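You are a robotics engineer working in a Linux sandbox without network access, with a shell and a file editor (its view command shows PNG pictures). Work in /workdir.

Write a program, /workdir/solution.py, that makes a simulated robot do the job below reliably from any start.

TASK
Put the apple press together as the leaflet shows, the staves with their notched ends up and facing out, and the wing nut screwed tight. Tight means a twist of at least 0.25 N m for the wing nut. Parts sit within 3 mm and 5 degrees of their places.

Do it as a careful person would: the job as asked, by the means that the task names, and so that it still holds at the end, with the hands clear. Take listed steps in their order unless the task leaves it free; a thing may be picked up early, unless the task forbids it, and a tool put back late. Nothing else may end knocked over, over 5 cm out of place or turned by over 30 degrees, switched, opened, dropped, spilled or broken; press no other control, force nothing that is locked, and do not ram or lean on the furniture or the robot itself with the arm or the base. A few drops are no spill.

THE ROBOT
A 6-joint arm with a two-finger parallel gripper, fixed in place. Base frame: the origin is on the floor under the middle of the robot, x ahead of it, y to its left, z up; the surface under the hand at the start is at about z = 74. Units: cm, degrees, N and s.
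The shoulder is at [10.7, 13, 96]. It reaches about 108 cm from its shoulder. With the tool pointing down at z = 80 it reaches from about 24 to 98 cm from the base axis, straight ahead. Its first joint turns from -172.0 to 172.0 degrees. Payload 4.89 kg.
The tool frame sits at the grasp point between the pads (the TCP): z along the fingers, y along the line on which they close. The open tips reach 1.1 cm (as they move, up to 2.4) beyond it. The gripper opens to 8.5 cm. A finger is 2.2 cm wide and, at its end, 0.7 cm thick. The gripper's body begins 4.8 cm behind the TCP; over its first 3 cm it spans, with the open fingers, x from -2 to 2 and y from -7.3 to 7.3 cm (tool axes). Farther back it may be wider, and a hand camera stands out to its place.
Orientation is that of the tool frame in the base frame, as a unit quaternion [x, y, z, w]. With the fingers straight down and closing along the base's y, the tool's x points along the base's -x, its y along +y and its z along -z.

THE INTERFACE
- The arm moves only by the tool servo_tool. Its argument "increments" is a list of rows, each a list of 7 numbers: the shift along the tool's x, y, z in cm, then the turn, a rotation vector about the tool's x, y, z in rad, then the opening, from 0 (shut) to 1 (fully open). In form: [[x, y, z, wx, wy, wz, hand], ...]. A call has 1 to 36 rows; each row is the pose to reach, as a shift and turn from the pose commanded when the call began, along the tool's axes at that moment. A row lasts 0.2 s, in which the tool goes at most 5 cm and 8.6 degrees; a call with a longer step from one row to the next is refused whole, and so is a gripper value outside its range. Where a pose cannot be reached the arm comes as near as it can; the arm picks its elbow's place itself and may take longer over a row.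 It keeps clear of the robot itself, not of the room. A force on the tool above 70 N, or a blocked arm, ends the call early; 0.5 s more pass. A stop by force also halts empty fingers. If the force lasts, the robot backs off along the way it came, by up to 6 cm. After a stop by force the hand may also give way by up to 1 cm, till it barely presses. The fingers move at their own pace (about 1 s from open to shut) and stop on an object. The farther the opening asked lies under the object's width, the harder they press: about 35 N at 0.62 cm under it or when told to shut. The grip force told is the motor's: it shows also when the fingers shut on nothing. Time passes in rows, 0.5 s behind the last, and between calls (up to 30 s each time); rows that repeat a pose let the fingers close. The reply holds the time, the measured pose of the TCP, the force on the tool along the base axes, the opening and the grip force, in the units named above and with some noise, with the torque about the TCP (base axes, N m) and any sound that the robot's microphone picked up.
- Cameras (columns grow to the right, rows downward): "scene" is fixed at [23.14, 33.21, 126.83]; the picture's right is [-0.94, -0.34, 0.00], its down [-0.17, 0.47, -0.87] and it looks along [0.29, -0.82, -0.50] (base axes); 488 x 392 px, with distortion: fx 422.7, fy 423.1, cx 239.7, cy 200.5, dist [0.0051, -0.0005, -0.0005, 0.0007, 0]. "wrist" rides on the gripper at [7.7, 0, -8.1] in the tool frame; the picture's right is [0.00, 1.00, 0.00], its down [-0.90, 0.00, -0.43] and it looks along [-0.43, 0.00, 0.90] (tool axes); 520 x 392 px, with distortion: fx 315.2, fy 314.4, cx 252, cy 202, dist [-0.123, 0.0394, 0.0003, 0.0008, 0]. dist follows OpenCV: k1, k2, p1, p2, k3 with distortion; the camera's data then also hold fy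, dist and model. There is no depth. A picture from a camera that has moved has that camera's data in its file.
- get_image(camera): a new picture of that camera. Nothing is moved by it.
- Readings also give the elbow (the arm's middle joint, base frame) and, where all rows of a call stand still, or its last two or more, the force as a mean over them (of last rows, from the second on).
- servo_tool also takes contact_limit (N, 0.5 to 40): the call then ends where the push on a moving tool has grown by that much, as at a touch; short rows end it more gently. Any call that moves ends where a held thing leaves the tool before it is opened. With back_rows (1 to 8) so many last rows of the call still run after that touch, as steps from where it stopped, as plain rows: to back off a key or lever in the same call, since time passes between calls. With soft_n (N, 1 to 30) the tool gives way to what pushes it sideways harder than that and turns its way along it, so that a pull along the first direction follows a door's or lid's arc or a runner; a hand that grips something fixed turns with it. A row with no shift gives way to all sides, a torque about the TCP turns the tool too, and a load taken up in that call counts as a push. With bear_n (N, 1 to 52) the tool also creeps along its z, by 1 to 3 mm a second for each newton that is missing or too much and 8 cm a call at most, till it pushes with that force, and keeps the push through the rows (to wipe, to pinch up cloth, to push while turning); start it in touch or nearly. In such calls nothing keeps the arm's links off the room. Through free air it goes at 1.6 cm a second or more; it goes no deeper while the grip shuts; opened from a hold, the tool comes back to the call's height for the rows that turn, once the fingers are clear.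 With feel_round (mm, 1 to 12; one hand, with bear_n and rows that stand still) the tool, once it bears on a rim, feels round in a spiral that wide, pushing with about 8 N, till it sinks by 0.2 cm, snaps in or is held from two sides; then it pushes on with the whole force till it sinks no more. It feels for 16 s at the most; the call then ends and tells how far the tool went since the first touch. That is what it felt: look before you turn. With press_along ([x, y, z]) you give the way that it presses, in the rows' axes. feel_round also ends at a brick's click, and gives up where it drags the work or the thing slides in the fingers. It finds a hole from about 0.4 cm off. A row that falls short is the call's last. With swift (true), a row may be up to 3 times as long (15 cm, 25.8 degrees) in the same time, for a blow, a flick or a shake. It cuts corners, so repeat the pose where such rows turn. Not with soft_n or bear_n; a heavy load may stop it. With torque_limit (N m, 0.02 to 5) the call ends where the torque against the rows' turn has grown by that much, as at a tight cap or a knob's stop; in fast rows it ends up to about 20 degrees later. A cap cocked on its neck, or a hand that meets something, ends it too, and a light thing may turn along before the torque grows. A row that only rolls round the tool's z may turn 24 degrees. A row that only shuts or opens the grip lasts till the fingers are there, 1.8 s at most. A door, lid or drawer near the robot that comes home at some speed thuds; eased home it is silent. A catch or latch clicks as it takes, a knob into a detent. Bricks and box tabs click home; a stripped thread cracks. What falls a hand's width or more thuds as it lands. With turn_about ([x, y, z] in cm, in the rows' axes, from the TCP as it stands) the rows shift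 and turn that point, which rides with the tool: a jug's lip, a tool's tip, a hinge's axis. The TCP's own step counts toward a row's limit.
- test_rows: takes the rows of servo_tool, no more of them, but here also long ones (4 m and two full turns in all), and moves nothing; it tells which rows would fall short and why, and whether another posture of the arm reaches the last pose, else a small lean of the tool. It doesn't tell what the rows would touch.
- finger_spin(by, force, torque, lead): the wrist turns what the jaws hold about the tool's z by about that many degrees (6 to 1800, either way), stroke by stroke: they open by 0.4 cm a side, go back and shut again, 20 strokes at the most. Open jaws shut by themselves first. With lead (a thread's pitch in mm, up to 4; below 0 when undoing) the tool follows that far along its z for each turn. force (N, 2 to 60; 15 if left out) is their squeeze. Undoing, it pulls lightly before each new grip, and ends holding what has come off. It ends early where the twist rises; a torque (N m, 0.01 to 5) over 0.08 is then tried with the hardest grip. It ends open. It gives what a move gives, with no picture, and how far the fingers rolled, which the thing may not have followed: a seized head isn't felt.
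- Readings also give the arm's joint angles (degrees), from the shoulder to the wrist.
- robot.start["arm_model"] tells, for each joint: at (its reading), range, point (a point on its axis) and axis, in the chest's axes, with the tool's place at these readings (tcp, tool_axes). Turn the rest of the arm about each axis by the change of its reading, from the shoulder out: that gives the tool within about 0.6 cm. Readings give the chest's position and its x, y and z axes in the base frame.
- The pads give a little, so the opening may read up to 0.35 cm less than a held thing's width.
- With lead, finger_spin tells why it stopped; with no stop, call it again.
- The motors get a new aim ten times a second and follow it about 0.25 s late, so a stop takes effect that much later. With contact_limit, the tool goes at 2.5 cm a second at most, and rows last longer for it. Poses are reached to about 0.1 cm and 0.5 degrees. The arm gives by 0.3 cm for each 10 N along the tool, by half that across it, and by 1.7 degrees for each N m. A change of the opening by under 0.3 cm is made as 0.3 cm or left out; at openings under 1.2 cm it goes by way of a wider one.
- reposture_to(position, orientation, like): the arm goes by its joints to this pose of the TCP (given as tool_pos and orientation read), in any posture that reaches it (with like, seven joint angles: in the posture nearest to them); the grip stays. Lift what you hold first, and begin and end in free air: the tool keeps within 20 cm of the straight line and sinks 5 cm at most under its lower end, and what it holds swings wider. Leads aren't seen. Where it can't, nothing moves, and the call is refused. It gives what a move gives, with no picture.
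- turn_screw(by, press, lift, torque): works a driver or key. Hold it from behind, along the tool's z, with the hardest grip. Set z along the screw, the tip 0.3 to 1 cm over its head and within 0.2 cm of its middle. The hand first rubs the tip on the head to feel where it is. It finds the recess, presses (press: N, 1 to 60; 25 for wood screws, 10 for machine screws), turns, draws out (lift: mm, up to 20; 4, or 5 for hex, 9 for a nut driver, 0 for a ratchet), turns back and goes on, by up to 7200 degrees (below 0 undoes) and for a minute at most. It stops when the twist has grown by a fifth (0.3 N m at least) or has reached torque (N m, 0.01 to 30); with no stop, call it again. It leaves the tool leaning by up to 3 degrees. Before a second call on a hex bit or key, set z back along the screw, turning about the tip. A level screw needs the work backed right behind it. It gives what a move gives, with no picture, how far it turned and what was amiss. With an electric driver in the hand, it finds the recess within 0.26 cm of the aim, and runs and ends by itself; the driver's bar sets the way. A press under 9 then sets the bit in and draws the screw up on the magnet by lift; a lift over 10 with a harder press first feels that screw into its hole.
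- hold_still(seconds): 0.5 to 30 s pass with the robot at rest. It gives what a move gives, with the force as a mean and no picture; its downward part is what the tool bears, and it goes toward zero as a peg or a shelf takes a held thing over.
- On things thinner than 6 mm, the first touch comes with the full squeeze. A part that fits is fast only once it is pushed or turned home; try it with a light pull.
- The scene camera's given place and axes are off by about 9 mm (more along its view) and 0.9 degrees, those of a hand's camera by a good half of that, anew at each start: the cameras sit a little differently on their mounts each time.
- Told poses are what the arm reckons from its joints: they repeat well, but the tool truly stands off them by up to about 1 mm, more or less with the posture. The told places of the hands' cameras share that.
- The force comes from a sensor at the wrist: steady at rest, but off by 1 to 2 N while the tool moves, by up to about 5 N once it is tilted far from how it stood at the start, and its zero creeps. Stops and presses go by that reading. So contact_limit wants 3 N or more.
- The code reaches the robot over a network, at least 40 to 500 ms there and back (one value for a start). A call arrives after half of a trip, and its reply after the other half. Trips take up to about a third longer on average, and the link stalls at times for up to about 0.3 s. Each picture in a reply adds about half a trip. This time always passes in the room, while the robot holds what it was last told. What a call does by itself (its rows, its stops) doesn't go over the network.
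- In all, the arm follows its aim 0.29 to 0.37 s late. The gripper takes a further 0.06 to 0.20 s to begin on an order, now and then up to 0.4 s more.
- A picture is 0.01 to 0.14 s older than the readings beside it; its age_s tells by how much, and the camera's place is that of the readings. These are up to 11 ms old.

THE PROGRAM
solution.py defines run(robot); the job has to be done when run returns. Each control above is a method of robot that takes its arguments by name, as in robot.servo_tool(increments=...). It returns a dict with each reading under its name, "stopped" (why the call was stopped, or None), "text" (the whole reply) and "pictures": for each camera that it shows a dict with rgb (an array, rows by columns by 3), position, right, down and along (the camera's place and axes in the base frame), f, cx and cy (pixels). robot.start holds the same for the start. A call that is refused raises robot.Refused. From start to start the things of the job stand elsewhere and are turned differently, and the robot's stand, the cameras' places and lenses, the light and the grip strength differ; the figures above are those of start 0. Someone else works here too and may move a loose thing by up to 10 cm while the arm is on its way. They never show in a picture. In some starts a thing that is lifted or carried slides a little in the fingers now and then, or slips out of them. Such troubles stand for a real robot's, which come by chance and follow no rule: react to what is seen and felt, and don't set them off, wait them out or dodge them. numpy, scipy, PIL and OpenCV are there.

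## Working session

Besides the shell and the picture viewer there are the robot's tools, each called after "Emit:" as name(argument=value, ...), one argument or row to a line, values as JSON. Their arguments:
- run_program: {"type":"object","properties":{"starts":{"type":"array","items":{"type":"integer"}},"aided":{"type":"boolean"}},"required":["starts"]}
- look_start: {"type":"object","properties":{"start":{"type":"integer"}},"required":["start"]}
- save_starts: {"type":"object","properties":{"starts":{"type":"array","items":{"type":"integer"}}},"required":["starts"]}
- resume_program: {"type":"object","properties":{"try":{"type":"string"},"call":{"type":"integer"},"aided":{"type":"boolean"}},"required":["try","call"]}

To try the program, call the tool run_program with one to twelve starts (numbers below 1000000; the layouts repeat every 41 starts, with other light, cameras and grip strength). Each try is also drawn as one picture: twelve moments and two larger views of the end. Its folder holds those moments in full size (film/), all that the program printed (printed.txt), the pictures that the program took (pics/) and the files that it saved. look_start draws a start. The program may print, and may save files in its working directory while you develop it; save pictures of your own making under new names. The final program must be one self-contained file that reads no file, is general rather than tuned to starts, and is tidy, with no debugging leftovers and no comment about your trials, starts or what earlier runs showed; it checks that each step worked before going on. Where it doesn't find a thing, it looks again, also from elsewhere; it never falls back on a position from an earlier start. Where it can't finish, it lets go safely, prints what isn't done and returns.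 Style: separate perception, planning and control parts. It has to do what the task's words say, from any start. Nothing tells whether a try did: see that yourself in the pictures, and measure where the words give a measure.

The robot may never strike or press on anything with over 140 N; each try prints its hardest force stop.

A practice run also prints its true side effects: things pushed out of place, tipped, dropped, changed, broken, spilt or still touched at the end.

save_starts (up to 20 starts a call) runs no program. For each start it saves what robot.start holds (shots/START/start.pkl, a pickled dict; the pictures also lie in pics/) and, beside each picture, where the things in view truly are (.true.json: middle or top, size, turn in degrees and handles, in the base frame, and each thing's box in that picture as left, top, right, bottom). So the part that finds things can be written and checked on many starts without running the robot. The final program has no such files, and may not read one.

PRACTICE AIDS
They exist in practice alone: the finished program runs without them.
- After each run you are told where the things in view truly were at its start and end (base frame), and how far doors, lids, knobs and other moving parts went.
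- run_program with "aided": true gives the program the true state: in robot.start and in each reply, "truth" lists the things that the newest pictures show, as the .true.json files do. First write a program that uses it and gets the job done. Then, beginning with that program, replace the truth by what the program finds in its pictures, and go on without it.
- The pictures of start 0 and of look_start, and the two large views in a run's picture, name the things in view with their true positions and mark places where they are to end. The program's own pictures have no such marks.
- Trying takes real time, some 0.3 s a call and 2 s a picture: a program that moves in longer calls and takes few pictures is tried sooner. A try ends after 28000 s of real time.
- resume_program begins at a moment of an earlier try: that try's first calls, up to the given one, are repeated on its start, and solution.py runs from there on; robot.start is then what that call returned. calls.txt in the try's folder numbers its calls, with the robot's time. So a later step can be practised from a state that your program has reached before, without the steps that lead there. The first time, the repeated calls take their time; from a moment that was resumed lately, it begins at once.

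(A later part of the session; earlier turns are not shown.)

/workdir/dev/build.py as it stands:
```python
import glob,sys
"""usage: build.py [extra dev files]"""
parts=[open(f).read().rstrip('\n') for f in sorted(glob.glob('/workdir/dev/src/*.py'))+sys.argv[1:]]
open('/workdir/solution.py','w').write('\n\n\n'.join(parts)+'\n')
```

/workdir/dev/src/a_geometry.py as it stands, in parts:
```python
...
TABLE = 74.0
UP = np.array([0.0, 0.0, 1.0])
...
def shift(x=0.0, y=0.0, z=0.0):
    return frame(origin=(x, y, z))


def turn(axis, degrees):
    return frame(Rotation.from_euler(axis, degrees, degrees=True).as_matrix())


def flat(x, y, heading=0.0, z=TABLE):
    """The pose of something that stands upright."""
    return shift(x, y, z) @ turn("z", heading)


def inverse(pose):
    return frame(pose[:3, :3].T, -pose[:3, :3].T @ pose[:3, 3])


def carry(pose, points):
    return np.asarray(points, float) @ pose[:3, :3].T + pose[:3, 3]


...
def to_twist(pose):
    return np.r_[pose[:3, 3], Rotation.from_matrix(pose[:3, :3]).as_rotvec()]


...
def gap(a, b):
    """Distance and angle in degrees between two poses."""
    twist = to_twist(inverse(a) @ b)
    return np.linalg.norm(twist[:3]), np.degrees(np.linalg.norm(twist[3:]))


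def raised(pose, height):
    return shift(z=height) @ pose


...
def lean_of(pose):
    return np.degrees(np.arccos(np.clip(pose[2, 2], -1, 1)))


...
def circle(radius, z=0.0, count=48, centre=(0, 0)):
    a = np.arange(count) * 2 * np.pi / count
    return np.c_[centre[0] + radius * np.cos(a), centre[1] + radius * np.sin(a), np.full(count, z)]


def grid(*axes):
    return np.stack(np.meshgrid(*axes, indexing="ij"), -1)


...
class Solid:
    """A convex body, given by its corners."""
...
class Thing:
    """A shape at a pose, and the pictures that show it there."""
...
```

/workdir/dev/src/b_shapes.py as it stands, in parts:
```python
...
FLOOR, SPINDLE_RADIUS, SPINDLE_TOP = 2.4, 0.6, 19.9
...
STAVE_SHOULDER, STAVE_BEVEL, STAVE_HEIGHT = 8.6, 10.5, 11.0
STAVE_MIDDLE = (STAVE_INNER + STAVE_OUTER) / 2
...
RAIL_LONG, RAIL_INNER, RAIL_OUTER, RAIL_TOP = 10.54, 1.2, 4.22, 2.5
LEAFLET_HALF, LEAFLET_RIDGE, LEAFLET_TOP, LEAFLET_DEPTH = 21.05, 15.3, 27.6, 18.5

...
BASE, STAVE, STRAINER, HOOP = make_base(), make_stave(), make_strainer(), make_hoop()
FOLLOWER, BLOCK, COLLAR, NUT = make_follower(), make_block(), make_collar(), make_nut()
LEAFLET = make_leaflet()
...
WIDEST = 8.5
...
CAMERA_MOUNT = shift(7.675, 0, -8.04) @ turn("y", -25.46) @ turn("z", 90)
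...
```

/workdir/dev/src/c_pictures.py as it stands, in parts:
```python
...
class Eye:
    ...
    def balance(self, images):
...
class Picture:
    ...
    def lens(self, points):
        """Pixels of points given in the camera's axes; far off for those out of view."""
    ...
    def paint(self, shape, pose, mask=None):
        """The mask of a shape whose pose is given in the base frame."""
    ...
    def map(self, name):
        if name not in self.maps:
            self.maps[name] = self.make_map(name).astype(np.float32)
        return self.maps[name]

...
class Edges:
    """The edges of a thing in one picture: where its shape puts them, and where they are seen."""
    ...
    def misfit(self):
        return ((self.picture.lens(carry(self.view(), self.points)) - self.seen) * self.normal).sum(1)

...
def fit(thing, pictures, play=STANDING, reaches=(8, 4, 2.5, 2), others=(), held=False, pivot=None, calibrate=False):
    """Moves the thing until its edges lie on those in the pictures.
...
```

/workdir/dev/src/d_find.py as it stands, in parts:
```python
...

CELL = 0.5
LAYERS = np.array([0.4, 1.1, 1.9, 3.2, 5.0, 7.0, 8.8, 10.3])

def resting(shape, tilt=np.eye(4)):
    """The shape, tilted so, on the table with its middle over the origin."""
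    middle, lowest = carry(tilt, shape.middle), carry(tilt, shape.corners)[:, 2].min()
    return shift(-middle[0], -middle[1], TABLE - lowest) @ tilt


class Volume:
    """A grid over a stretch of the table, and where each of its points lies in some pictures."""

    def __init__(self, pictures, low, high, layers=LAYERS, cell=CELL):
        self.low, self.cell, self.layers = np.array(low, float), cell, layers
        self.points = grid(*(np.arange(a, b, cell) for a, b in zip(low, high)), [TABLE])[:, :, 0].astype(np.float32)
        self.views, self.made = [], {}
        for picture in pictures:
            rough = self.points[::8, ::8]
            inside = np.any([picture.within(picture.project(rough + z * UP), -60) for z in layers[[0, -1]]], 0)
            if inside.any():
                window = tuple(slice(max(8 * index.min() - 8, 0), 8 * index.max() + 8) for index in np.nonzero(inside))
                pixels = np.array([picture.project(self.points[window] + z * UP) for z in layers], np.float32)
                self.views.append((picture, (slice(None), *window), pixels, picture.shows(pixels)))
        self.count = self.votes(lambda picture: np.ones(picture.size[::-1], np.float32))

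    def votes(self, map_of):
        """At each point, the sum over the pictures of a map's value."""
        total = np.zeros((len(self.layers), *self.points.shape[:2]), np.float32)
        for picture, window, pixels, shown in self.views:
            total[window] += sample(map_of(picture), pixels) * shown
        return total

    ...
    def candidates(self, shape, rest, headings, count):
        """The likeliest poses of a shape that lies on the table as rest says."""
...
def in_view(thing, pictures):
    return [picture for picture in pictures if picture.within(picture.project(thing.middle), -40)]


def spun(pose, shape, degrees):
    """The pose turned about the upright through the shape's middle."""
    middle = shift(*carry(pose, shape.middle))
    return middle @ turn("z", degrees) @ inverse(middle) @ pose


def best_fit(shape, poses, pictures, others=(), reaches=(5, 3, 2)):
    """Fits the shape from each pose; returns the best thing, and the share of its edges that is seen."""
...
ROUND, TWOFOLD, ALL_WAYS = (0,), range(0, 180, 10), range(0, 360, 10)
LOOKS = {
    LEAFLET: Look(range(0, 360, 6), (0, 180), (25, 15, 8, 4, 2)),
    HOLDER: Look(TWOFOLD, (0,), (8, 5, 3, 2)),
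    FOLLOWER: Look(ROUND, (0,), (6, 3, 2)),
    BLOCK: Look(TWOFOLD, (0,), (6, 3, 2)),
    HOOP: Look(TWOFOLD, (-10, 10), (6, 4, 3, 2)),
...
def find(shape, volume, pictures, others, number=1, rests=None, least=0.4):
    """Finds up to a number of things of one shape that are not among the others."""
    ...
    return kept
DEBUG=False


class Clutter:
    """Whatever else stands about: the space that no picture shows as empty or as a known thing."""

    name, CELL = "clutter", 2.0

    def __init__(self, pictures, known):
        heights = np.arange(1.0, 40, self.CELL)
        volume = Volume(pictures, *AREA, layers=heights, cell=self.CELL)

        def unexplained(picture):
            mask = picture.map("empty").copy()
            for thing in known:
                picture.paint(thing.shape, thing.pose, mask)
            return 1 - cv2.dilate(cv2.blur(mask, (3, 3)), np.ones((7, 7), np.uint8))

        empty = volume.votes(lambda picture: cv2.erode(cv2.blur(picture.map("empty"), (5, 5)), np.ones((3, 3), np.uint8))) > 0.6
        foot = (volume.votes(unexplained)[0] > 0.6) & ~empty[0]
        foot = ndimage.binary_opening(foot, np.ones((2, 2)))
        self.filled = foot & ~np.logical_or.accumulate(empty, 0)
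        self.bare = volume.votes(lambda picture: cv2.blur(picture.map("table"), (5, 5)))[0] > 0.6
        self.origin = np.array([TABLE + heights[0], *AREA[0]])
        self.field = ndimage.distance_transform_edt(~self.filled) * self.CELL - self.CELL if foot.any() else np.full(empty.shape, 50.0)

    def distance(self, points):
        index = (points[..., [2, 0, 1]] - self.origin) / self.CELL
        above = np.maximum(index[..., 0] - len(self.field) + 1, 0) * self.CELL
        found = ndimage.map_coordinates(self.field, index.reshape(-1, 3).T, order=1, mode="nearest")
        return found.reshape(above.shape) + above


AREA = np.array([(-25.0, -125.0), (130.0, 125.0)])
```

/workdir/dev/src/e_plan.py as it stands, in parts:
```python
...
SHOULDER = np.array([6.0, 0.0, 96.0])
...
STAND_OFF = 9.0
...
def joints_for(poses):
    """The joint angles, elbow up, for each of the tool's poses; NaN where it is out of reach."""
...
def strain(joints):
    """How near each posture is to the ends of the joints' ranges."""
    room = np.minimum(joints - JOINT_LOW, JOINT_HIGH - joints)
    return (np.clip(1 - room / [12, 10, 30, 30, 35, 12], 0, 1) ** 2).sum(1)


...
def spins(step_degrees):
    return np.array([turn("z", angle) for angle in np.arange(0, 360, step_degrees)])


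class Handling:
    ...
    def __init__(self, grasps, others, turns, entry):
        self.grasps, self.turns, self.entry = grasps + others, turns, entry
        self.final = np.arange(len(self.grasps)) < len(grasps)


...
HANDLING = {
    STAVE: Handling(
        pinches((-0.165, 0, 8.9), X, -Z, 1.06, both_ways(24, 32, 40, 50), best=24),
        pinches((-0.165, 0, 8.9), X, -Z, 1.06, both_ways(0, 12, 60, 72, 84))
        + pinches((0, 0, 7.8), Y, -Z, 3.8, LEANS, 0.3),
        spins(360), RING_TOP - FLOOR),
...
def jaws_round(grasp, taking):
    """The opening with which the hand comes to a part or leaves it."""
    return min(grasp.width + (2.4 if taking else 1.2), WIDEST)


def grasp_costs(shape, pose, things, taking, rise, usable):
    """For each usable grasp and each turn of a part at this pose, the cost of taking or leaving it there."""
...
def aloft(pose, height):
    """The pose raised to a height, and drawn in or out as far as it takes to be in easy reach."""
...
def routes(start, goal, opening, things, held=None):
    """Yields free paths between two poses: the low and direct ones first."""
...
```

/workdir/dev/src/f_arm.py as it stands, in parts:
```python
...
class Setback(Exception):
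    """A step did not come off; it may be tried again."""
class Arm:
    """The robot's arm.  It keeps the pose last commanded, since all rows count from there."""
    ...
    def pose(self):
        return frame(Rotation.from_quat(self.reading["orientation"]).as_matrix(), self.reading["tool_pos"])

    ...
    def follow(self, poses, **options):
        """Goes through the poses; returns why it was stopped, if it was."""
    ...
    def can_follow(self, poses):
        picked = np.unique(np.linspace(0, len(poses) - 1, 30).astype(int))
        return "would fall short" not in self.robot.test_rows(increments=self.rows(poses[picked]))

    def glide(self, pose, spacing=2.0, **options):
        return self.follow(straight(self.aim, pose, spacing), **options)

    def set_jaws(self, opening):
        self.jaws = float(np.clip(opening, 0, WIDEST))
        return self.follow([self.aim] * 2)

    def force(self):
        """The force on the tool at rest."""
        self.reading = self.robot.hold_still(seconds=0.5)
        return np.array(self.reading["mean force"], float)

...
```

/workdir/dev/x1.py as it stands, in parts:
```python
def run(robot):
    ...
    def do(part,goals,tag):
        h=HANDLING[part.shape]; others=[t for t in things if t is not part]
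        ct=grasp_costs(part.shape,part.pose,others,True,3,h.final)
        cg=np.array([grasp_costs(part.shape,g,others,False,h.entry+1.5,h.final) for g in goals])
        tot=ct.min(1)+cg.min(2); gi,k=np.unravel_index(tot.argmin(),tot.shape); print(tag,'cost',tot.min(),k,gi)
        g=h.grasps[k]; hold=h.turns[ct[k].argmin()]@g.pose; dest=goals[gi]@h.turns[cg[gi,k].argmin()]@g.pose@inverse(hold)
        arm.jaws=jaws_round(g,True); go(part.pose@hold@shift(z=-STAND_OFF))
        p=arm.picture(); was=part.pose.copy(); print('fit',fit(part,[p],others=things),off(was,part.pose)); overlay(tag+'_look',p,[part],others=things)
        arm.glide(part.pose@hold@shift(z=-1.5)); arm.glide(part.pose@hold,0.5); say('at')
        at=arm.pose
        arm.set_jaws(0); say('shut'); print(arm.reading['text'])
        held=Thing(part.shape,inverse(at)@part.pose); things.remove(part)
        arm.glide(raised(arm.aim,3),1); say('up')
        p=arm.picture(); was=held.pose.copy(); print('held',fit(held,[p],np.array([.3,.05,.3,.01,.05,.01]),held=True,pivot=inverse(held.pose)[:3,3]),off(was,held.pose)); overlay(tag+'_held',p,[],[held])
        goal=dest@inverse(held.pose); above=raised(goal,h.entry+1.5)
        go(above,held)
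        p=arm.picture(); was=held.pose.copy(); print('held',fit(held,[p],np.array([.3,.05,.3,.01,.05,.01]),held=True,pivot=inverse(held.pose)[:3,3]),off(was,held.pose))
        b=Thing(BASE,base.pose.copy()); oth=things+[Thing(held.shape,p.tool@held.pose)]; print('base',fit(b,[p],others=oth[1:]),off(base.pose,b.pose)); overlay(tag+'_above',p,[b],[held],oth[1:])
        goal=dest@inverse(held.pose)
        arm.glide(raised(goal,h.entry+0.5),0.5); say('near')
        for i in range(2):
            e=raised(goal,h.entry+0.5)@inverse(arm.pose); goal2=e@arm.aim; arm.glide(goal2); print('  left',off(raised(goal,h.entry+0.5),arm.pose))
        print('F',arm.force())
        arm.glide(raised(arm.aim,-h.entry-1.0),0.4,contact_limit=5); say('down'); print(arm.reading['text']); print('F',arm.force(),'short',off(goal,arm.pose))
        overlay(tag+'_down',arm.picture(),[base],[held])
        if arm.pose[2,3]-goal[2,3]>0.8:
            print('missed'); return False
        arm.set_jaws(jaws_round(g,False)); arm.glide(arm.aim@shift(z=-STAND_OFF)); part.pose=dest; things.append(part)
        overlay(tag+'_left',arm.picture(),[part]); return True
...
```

View /workdir/v/a.png

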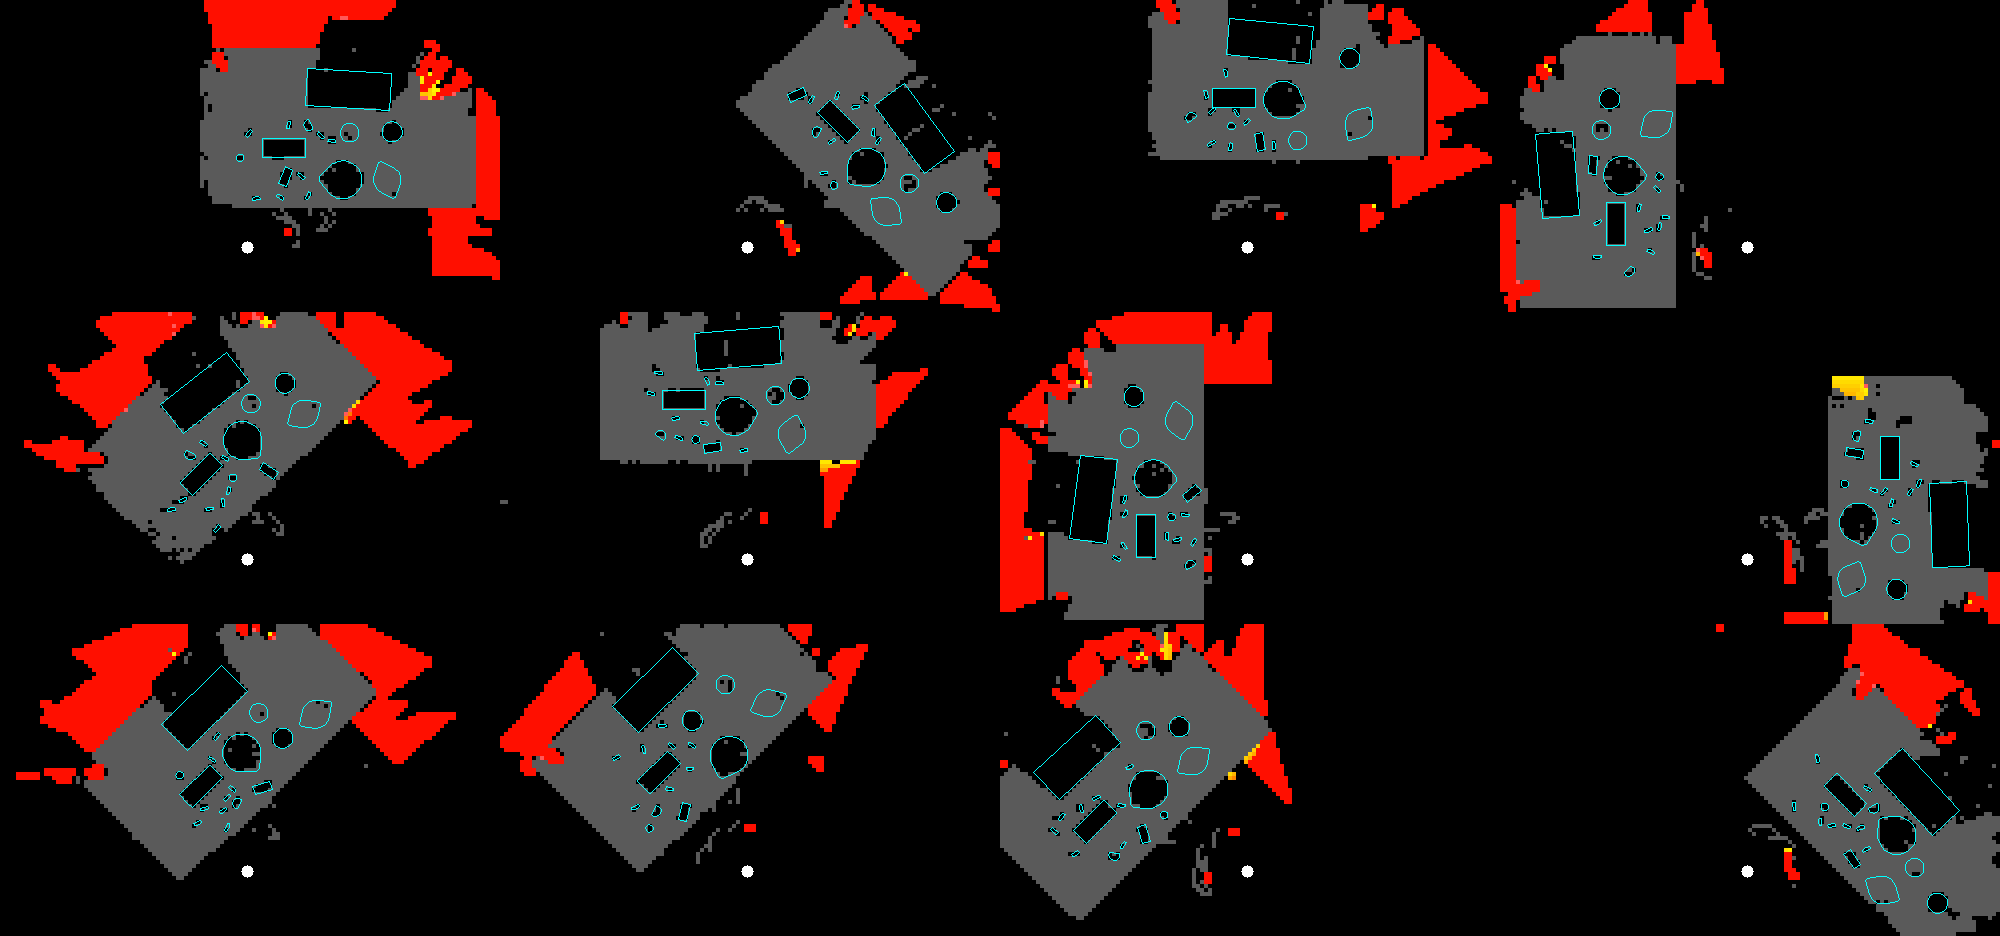

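```bash
cd /workdir/dev; python3 - <<'EOF'
s=open('src/b_shapes.py').read()
s=s.replace("= 21.05, 15.3, 27.6, 18.5","= 21.07, 15.1, 27.3, 18.4")
open('src/b_shapes.py','w').write(s)
s=open('src/d_find.py').read()
s=s[:s.index("DEBUG=False")]+'''

class Clutter:
    """Whatever else stands about: the space that no picture shows as empty or as a known thing."""

    def __init__(self, pictures, known):
        self.cell, heights = 2.0, np.arange(1.0, 40, 2.0)
        volume = Volume(pictures, *AREA, layers=heights, cell=self.cell)

        def unexplained(picture):
            mask = picture.map("empty").copy()
            for thing in known:
                picture.paint(thing.shape, thing.pose, mask)
            return 1 - cv2.dilate(cv2.blur(mask, (3, 3)), np.ones((7, 7), np.uint8))

        empty = volume.votes(lambda picture: cv2.blur(picture.map("empty"), (7, 7))) > 0.8
        foot = (volume.votes(unexplained)[0] > 0.6) & ~empty[0]
        foot &= np.linalg.norm(volume.points[..., :2], axis=2) > ROBOT_FOOT
        filled = ndimage.binary_opening(foot, np.ones((2, 2))) & ~np.logical_or.accumulate(empty, 0)
        filled[0, 0, 0] = True
        self.field = (ndimage.distance_transform_edt(~filled) - 1) * self.cell
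        self.origin = np.array([TABLE + heights[0], *AREA[0]])
        bare = volume.votes(lambda picture: cv2.blur(picture.map("table"), (5, 5)))[0] > 0.6
        patches = ndimage.label(ndimage.binary_opening(bare, np.ones((3, 3))))[0]
        top = volume.points[patches == np.bincount(patches[patches > 0], minlength=2).argmax()]
        self.table = Solid(np.r_[top - 50 * UP, top + 50 * UP])

    def distance(self, points):
        index = (points[..., [2, 0, 1]] - self.origin) / self.cell
        above = np.maximum(index[..., 0] - len(self.field) + 1, 0) * self.cell
        found = ndimage.map_coordinates(self.field, index.reshape(-1, 3).T, order=1, mode="nearest")
        return found.reshape(above.shape) + above
DEBUG=False
'''
s=s.replace("CELL = 0.5\n","AREA = np.array([(-25.0, -125.0), (130.0, 125.0)])\nROBOT_FOOT = 60.0\n").replace("cell=CELL","cell=0.5")
s=s.replace('''    BASE: (360''','''XX''')
open('src/d_find.py','w').write(s)

s=open('src/e_plan.py').read()
s+='''

def view_of(point, distance, heading, dip):
    """The tool's pose at which the camera looks at a point, toward a heading and so far below level."""
    return shift(*point) @ turn("z", heading + 90) @ turn("x", 90 + dip) @ shift(z=-distance) @ inverse(CAMERA_MOUNT)


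def bearing(point):
    return np.degrees(np.arctan2(point[1] - SHOULDER[1], point[0] - SHOULDER[0]))


def survey_views(middle):
    """Views from high above anything on the table, on arcs about the robot either side of a bearing."""
    arcs = [(33, 124, 72, side) for side in (-22, 9, 40)]
    arcs += [(radius, 122, 66, side) for radius, side in ((56, 38), (68, 24), (56, 10), (68, -4), (56, -18), (68, -30))]
    views = []
    for radius, height, dip, side in arcs:
        heading = max(middle + side, -90)
        views.append(view_of(carry(flat(*SHOULDER[:2], heading, 0), (radius, 0, height)), 0, heading, dip))
    return views


def views_near(point, distance, heading, dip):
    """Views of a point that are in easy reach, those most like the one asked for first."""
    options = list(itertools.product((0, 6, 12, 20), (0, -25, 25, -50, 50, -80, 80, 180), (0, -12, 12, -24)))
    poses = np.array([view_of(point, distance + far, heading + side, dip + up) for far, side, up in options])
    cost = np.abs(options) @ [0.08, 0.02, 0.05] + 3 * strain(joints_for(poses))
    return poses[np.argsort(cost)[:np.isfinite(cost).sum()]]


Move = namedtuple("Move", "grasp hold target entry final cost")


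def spots_for(shape, things, table, near):
    """Places with free table round them, in easy reach and not far from a point."""
    points = grid(np.arange(-20, 90, 3.0), np.arange(-90, 90, 3.0), [TABLE + 1]).reshape(-1, 3)
    points = points[table.distance(points) < -shape.radius - 4]
    room = np.min([thing.shape.distance(carry(inverse(thing.pose), points + z * UP)) for thing in things for z in (0, 8)], 0)
    cost = (np.abs(np.linalg.norm((points - SHOULDER)[:, :2], axis=1) - 60) / 10) ** 2
    cost += np.clip(16 - room, 0, None) ** 2 / 15 + np.linalg.norm(points - near, axis=1) / 30
    cost[(room < shape.radius + 2) | (np.vectorize(bearing, signature="(3)->()")(points) < -95)] = np.inf
    spots = []
    while len(spots) < 3 and np.isfinite(cost.min(initial=np.inf)):
        spots.append(points[cost.argmin()])
        cost[np.linalg.norm(points - spots[-1], axis=1) < 9] = np.inf
    return spots


def plan_move(part, places, things, table=None):
    """The best way to take a part to one of its places or, given the table, to a spot on the way there."""
    shape, handling = part.shape, HANDLING[part.shape]
    others = [thing for thing in things if thing is not part]
    every = np.ones(len(handling.grasps), bool)
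    taking = grasp_costs(shape, part.pose, others, True, 2.5, handling.final if table is None else every)

    def best(targets, leaving, onward, entry, final):
        total = taking.min(1) + np.min(leaving, 2) + np.reshape(onward, (-1, 1))
        target, k = np.unravel_index(total.argmin(), total.shape)
        start, end = handling.turns[taking[k].argmin()], handling.turns[leaving[target][k].argmin()]
        grasp = handling.grasps[k]
        return Move(grasp, start @ grasp.pose, targets[target] @ end @ inverse(start), entry, final, total.min())

    leaving = [grasp_costs(shape, place, others, False, handling.entry + 1.5, handling.final) for place in places]
    move = best(places, leaving, 0, handling.entry, True)
    if table is None or move.cost < EASY:
        return move
    headings = np.arange(0, 360 / len(handling.turns), 30)
    stops = [flat(*spot[:2], heading, 0) @ rest for spot in spots_for(shape, others, table, places[0][:3, 3])
             for rest in handling.rests or [resting(shape)] for heading in headings]
    if stops:
        there = [grasp_costs(shape, stop, others, True, 2.5, every) for stop in stops]
        onward = (np.min(there, 2) + np.min(leaving, (0, 2))).min(1) + EASY / 2
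        other = best(stops, there, onward, 0.5, False)
        move = min(move, other, key=lambda option: option.cost)
    return move


EASY = 6.0
'''
s=s.replace("        self.final = np.arange","        self.rests = None\n        self.final = np.arange")
open('src/e_plan.py','w').write(s)
EOF
cat > src/g_job.py <<'EOF'
# =============================================================================
# The job
# =============================================================================

IN_HAND = np.array([0.4, 0.06, 0.4, 0.01, 0.08, 0.01])


def log(*words):
    print(*words)


class Bench:
    """What stands where on the table, and the looking that keeps this true."""

    def __init__(self, arm):
        self.arm, self.things, self.base, self.clutter = arm, [], None, []

    def obstacles(self, without=None):
        return [thing for thing in self.things + self.clutter if thing is not without]

    def travel(self, goal, held=None, opening=None):
        """Takes the hand to a pose by a free route; returns whether there was one."""
        arm = self.arm
        jaws = max(arm.opening, opening or 0)
        for path in itertools.islice(routes(arm.aim, goal, jaws, self.obstacles(), held), 4):
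            if arm.can_follow(path):
                if opening is not None:
                    arm.jaws = opening
                stopped = arm.follow(path)
                if stopped or gap(arm.pose, goal)[0] > 1:
                    raise Setback(stopped or "the arm fell short of its way")
                return True
        return False

    def look_at(self, point, distance, heading, dip):
        for view in views_near(point, distance, heading, dip)[:8]:
            if self.travel(view, opening=WIDEST):
                return [self.arm.picture()]
        return []

    def survey(self, middle):
        arm, pictures = self.arm, []
        arm.glide(aloft(arm.aim, 114), 4)
        for view in survey_views(middle):
            if self.travel(view, opening=WIDEST):
                pictures.append(arm.picture())
        arm.eye.balance([picture.raw for picture in pictures])
        volume = Volume(pictures, *AREA, cell=1.0)
        self.base = base = Thing(BASE, volume.candidates(BASE, resting(BASE), ALL_WAYS, 1)[0])
        fit(base, in_view(base, pictures), reaches=(14, 10, 6, 4, 3), calibrate=True)
        self.things = [base] + find(LEAFLET, volume, pictures, [base], least=0.2)
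        close = []
        for side, dip in ((-95, 70), (0, 50), (95, 70)):
            close += self.look_at(carry(base.pose, 5 * UP), 33, bearing(base.middle) + side, dip)
        pictures = close + pictures
        fit(base, in_view(base, pictures), reaches=(12, 8, 5, 3), calibrate=True)
        base.pose = best_fit(BASE, base.pose @ spins(45), close, reaches=(3, 2))[0].pose
        log("base", fit(base, in_view(base, pictures), reaches=(3, 2, 2), calibrate=True))
        volume = Volume(pictures, *AREA)
        for shape in LOOKS:
            if shape is not LEAFLET:
                rests = [resting(NUT, turn("x", 90))] if shape is NUT else None
                self.things += find(shape, volume, pictures, self.things, 8 if shape is STAVE else 1, rests)
        self.clutter = [Thing(Clutter(pictures, self.things), np.eye(4))]

    def confirm(self, part, picture):
        """Whether the picture shows the part where it was taken to be; its pose is refined if so."""
        poses = [spun(part.pose, part.shape, degrees) for degrees in ((0, 180) if part.shape is STAVE else (0,))]
        others = [thing for thing in self.things if thing is not part]
        seen, share = best_fit(part.shape, poses, [picture], others, (6, 3, 2))
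        log("  confirm", part.shape.name, round(share, 2), off(part.pose, seen.pose))
        if share < 0.5:
            return False
        part.pose = seen.pose
        return True

    def look_for(self, part):
        """Finds a part again, round about where it was."""
        others = [thing for thing in self.things if thing is not part]
        point, pictures = part.middle * [1, 1, 0] + (TABLE + 2) * UP, []
        for side, dip in ((-50, 68), (50, 68), (0, 55), (140, 75)):
            pictures += self.look_at(point, 40, bearing(point) + side, dip)
            if len(pictures) >= 2:
                volume = Volume(pictures, point[:2] - 25, point[:2] + 25)
                rests = [resting(NUT, turn("x", 90)), resting(NUT)] if part.shape is NUT else None
                for seen in find(part.shape, volume, pictures, others, 1, rests, 0.55):
                    part.pose = seen.pose
                    return True
        return False


class Job:
    def __init__(self, robot):
        self.arm = Arm(robot)
        self.bench = Bench(self.arm)
        self.done = []

    def take(self, part, move):
        arm, bench = self.arm, self.bench
        jaws = jaws_round(move.grasp, True)
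        if not bench.travel(part.pose @ move.hold @ shift(z=-STAND_OFF), opening=jaws):
            raise Setback("no way to the " + part.shape.name)
        planned = part.pose @ move.hold
        for back in (4.0, 0.0, None):
            if not bench.confirm(part, arm.picture()):
                arm.glide(planned @ shift(z=-STAND_OFF))
                bench.look_for(part)
                raise Setback("moved")
            distance, angle = gap(planned, part.pose @ move.hold)
            if distance > 1.0 or angle > 10:
                arm.glide(planned @ shift(z=-STAND_OFF))
                raise Setback("changed")
            if back is not None:
                stopped = arm.glide(part.pose @ move.hold @ shift(z=-back), 1.0, **({} if back else {"contact_limit": 6}))
                say(arm, "approach")
        held = Thing(part.shape, inverse(arm.pose) @ part.pose)
        arm.set_jaws(0)
        say(arm, "shut")
        bench.things.remove(part)
        arm.glide(raised(arm.aim, 2.5), 1.0)
        say(arm, "lifted")
        self.refit(held, "lift")
        return held

    def refit(self, held, tag):
        picture, was = self.arm.picture(), held.pose.copy()
        share = fit(held, [picture], IN_HAND, held=True, pivot=inverse(held.pose)[:3, 3])
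        log("  held", tag, round(share, 2), off(picture.tool @ was, picture.tool @ held.pose))
        overlay("%03d_%s" % (self.arm.reading["t"], tag), picture, [], [held])
        return picture

    def put(self, part, held, move):
        arm, bench = self.arm, self.bench
        if not bench.travel(raised(move.target, move.entry + 1.5) @ inverse(held.pose), held):
            raise Setback("no way to the press")
        picture = self.refit(held, "above")
        if move.final:
            seen = Thing(BASE, bench.base.pose.copy())
            others = bench.things[1:] + [Thing(held.shape, picture.tool @ held.pose)]
            log("  base", fit(seen, [picture], others=others), off(bench.base.pose, seen.pose))
        goal = move.target @ inverse(held.pose)
        arm.glide(raised(goal, move.entry + 0.4), 0.5)
        say(arm, "near")
        log("  F", arm.force())
        arm.glide(raised(goal, -0.5), 0.4, contact_limit=5)
        log("  F", arm.force(), "short", off(goal, arm.pose))
        say(arm, "down")
        self.refit(held, "down")
        if arm.pose[2, 3] - goal[2, 3] > 0.8:
            raise SystemError("missed")
        arm.set_jaws(jaws_round(move.grasp, False))
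        arm.glide(arm.aim @ shift(z=-STAND_OFF))
        part.pose = move.target
        bench.things.append(part)
        overlay("%03d_left" % self.arm.reading["t"], arm.picture(), [part], others=bench.things)

    def mount(self, parts, places):
        bench = self.bench
        for _ in range(6):
            moves = [(plan_move(part, places, bench.obstacles()), part) for part in parts]
            move, part = min(moves, key=lambda pair: pair[0].cost)
            if move.cost > EASY:
                move = plan_move(part, places, bench.obstacles(), bench.clutter[0].shape.table)
            log(part.shape.name, part.middle, "cost", round(move.cost, 1), move.final, "lean", lean_of(part.pose @ move.hold).round())
            if not np.isfinite(move.cost):
                raise SystemError("no plan")
            try:
                self.put(part, self.take(part, move), move)
            except Setback as setback:
                log("setback", setback)
                continue
            if move.final:
                self.done.append(part)
                return part

    def loose(self, shape):
        return [thing for thing in self.bench.things if thing.shape is shape and thing not in self.done]

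    def steps(self):
        base = self.bench.base
        yield STRAINER, lambda: [raised(base.pose, FLOOR)]
        for _ in range(8):
            pockets = [base.pose @ spin @ shift(STAVE_MIDDLE, 0, FLOOR) for spin in spins(45)]
            yield STAVE, lambda: [p for p in pockets if all(gap(p, d.pose)[0] > 1 for d in self.done)]
        yield HOOP, lambda: [raised(base.pose, FLOOR + STAVE_SHOULDER) @ turn("z", 90)]
        yield FOLLOWER, lambda: [raised(base.pose, 4.8)]
        yield BLOCK, lambda: [raised(base.pose, 14.0) @ turn("z", 90)]
        yield COLLAR, lambda: [raised(base.pose, 16.4)]
EOF
cat > x_common.py <<'EOF'
import pickle
np.set_printoptions(precision=2,suppress=True,linewidth=170)
def overlay(name,pic,things,held=(),others=(),k=2):
    E=[Edges(pic,t,2,others,False) for t in things]+[Edges(pic,t,2,(),True) for t in held]
    im=cv2.resize(pic.raw[:,:,::-1].copy(),None,fx=k,fy=k,interpolation=cv2.INTER_CUBIC)
    for e in E:
        if not len(e.points): continue
        for p,r,w in zip(pic.lens(carry(e.view(),e.points)),np.abs(e.misfit()),e.weight):
            cv2.circle(im,tuple(np.round(((p+.5)*k-.5)*8).astype(int).tolist()),8,(0,255,0) if r<1 and w>.5 else (255,0,255),-1,cv2.LINE_AA,3)
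    cv2.imwrite(name+'.jpg',im)
def off(a,b):
    d=inverse(a)@b; t=to_twist(d); return np.r_[b[:3,3]-a[:3,3],np.degrees(a[:3,:3]@t[3:])]
def say(arm,tag):
    r=arm.reading; print('  ',tag,r['t'],(r['stopped'] or '')[:60],off(arm.aim,arm.pose),r['contact_force'],r['wrist_torque'],r['opening'],r['grip_force'])
EOF
cat > x2.py <<'EOF'
def run(robot):
    job=Job(robot); sc=robot.start['pictures']['scene']
    g=np.array(sc['position'])+np.array(sc['along'])*(80-sc['position'][2])/sc['along'][2]
    job.bench.survey(bearing(g)); print([t.shape.name for t in job.bench.things])
    try:
        for shape,places in job.steps(): job.mount(job.loose(shape),places())
    except SystemError as e: print('END',e)
EOF
python3 build.py x_common.py x2.py; python3 -c "import sys; sys.path.insert(0,'/workdir'); import solution"
```

```text
(no output)
```

Emit:
run_program(
  starts=[0],
  aided=true,
)

```text
start 0: the program ran to its end; ended at 403 s after 312 calls; force stops 0; side effects: gk press follower is still touched; picture: runs/012_start0/film.png
truly, at the start (base frame, cm): press base middle [42.8, -50.6, 84.0], turned -87.0 degrees; oak stave middle [63.9, -5.3, 79.5], turned 178.0 degrees; oak stave middle [30.9, -35.3, 79.5], turned 139.0 degrees; oak stave middle [71.0, -21.6, 79.5], turned -147.0 degrees; oak stave middle [53.4, -63.9, 79.5], turned 16.0 degrees; oak stave middle [42.0, -34.1, 79.5], turned -80.0 degrees; oak stave middle [65.1, -33.9, 79.5], turned 36.0 degrees; oak stave middle [35.2, -11.9, 79.5], turned 49.0 degrees; oak stave middle [45.7, -18.5, 79.5], turned 165.0 degrees; steel strainer middle [63.6, -44.2, 75.2], turned 86.0 degrees; iron hoop middle [36.7, -83.2, 74.9], turned -157.0 degrees; beech follower middle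 [65.9, -75.0, 78.6], turned -47.0 degrees; pressing block middle [35.8, -22.8, 75.2], turned -95.0 degrees; brass collar middle [45.4, -25.5, 74.6], turned -110.0 degrees; wing nut middle [48.1, -6.2, 75.2], turned -160.0 degrees; stave holder middle [56.0, -23.0, 75.3], turned -90.0 degrees
truly, at the end (base frame, cm): press base middle [42.8, -50.6, 84.0], turned -88.0 degrees; oak stave middle [63.9, -5.3, 79.5], turned 178.0 degrees; oak stave middle [30.9, -35.3, 79.5], turned 139.0 degrees; oak stave middle [71.0, -21.6, 79.5], turned -147.0 degrees; oak stave middle [53.4, -63.9, 79.5], turned 16.0 degrees; oak stave middle [42.0, -34.1, 79.5], turned -80.0 degrees; oak stave middle [65.1, -33.9, 79.5], turned 36.0 degrees; oak stave middle [35.2, -11.9, 79.5], turned 49.0 degrees; oak stave middle [45.7, -18.5, 79.5], turned 165.0 degrees; steel strainer middle [63.4, -52.4, 75.2], turned 84.0 degrees; iron hoop middle [36.4, -83.0, 74.9], turned -153.0 degrees; beech follower middle [43.8, -50.5, 90.9], turned 136.0 degrees; pressing block middle [35.8, -22.8, 75.2], turned -95.0 degrees; brass collar middle [45.4, -25.5, 74.6], turned -110.0 degrees; wing nut middle [48.1, -6.2, 75.2], turned -160.0 degrees; stave holder middle [56.0, -23.0, 75.3], turned -90.0 degrees
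  79.5 ] cost 0.5 True lean 140.0
setback no way to the stave
stave [ 64.98 -33.85  79.5 ] cost 0.5 True lean 140.0
setback no way to the stave
hoop [ 36.59 -83.08  74.86] cost 0.0 True lean 168.0
  confirm hoop 0.72 [ 0.11 -0.01  0.   -0.    0.    0.6 ]
   approach 330.4  [0.09 0.02 0.01 0.07 0.3  0.05] [-0.8, 0.3, -0.1] [-0.02, -0.13, 0.02] 3.75 0.0
  confirm hoop 0.76 [ 0.03  0.02  0.   -0.    0.    0.36]
   approach 333.5 stopped in row 4: the force on the tool changed by as much a [0. 0. 0. 0. 0. 0.] [0.4, 0.4, 0.3] [-0.07, 0.05, 0.0] 3.75 0.0
  confirm hoop 0.71 [ 0.03  0.01  0.   -0.   -0.    0.18]
   shut 336.1  [0.   0.03 0.15 0.   0.   0.  ] [-1.0, 1.0, 3.4] [-0.05, -0.09, 0.02] 0.0 28.3
   lifted 337.7  [-0.02  0.08  0.    0.    0.    0.  ] [-0.5, 0.1, -0.3] [-0.03, -0.07, 0.0] 0.0 27.7
  held lift 0.1 [-0.18  0.06 -0.1   0.37  0.07 -0.5 ]
  held above 0.05 [-0.03  0.13  0.04  0.72  0.13  0.08]
  base 0.9089197232595606 [ 0.04 -0.05 -0.   -0.    0.    0.01]
   near 348.3  [-0.05  0.06  0.01  0.27 -0.25  0.17] [-1.2, -0.5, 0.7] [0.04, -0.16, -0.02] 0.0 28.4
  F [-1.03 -0.53  0.59]
  F [-1.1  -0.7   0.66] short [-0.04 -0.   -0.5   0.19 -0.34  0.16]
   down 357.8  [-0.04 -0.    0.    0.19 -0.34  0.16] [-1.1, -0.8, 0.7] [0.08, -0.16, -0.03] 0.0 28.2
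  held down 0.11 [ 0.   -0.05 -0.22 -0.01 -0.03  0.  ]
follower [ 65.7  -74.87  78.55] cost 1.2 True lean 152.0
  confirm follower 0.96 [0.1  0.04 0.   0.   0.   0.21]
   approach 375.0  [-0.03  0.09 -0.    0.    0.04 -0.01] [0.2, 1.3, 0.7] [-0.09, 0.03, -0.02] 5.4 0.1
  confirm follower 0.9 [ 0.02  0.02  0.    0.    0.   -0.57]
   approach 378.1  [ 0.01  0.08 -0.02 -0.    0.07  0.05] [0.1, 1.2, 0.7] [-0.06, 0.01, -0.01] 5.4 0.0
  confirm follower 0.74 [ 0.01 -0.01 -0.    0.   -0.   -3.  ]
   shut 380.5  [ 0.02  0.08  0.01 -0.    0.07  0.05] [-0.2, 1.2, 1.2] [-0.02, 0.0, 0.0] 2.97 34.1
   lifted 382.1  [-0.02  0.09 -0.03 -0.    0.07  0.05] [0.2, 0.9, -0.5] [-0.03, 0.01, -0.03] 2.97 35.1
  held lift 0.97 [ 0.01 -0.16  0.19 -0.02 -0.06  0.04]
  held above 0.98 [0.   0.01 0.01 0.04 0.   0.01]
  base 0.7943821573233019 [ 0.05 -0.11 -0.    0.    0.   -0.39]
   near 394.7  [-0.09 -0.02  0.01  0.27 -0.08  0.08] [-2.4, -1.2, -0.4] [0.08, -0.31, -0.15] 2.97 35.1
  F [-2.17 -1.08 -0.28]
  F [-1.88 -1.76 -0.27] short [ 0.03 -0.03  7.73  0.2  -0.16  0.06]
   down 402.7  [0.01 0.   0.01 0.   0.   0.  ] [-1.8, -1.6, -0.3] [0.07, -0.25, -0.13] 2.97 34.9
  held down 0.99 [ 0.03 -0.06  0.02 -0.47 -0.2   0.  ]
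END missed
```

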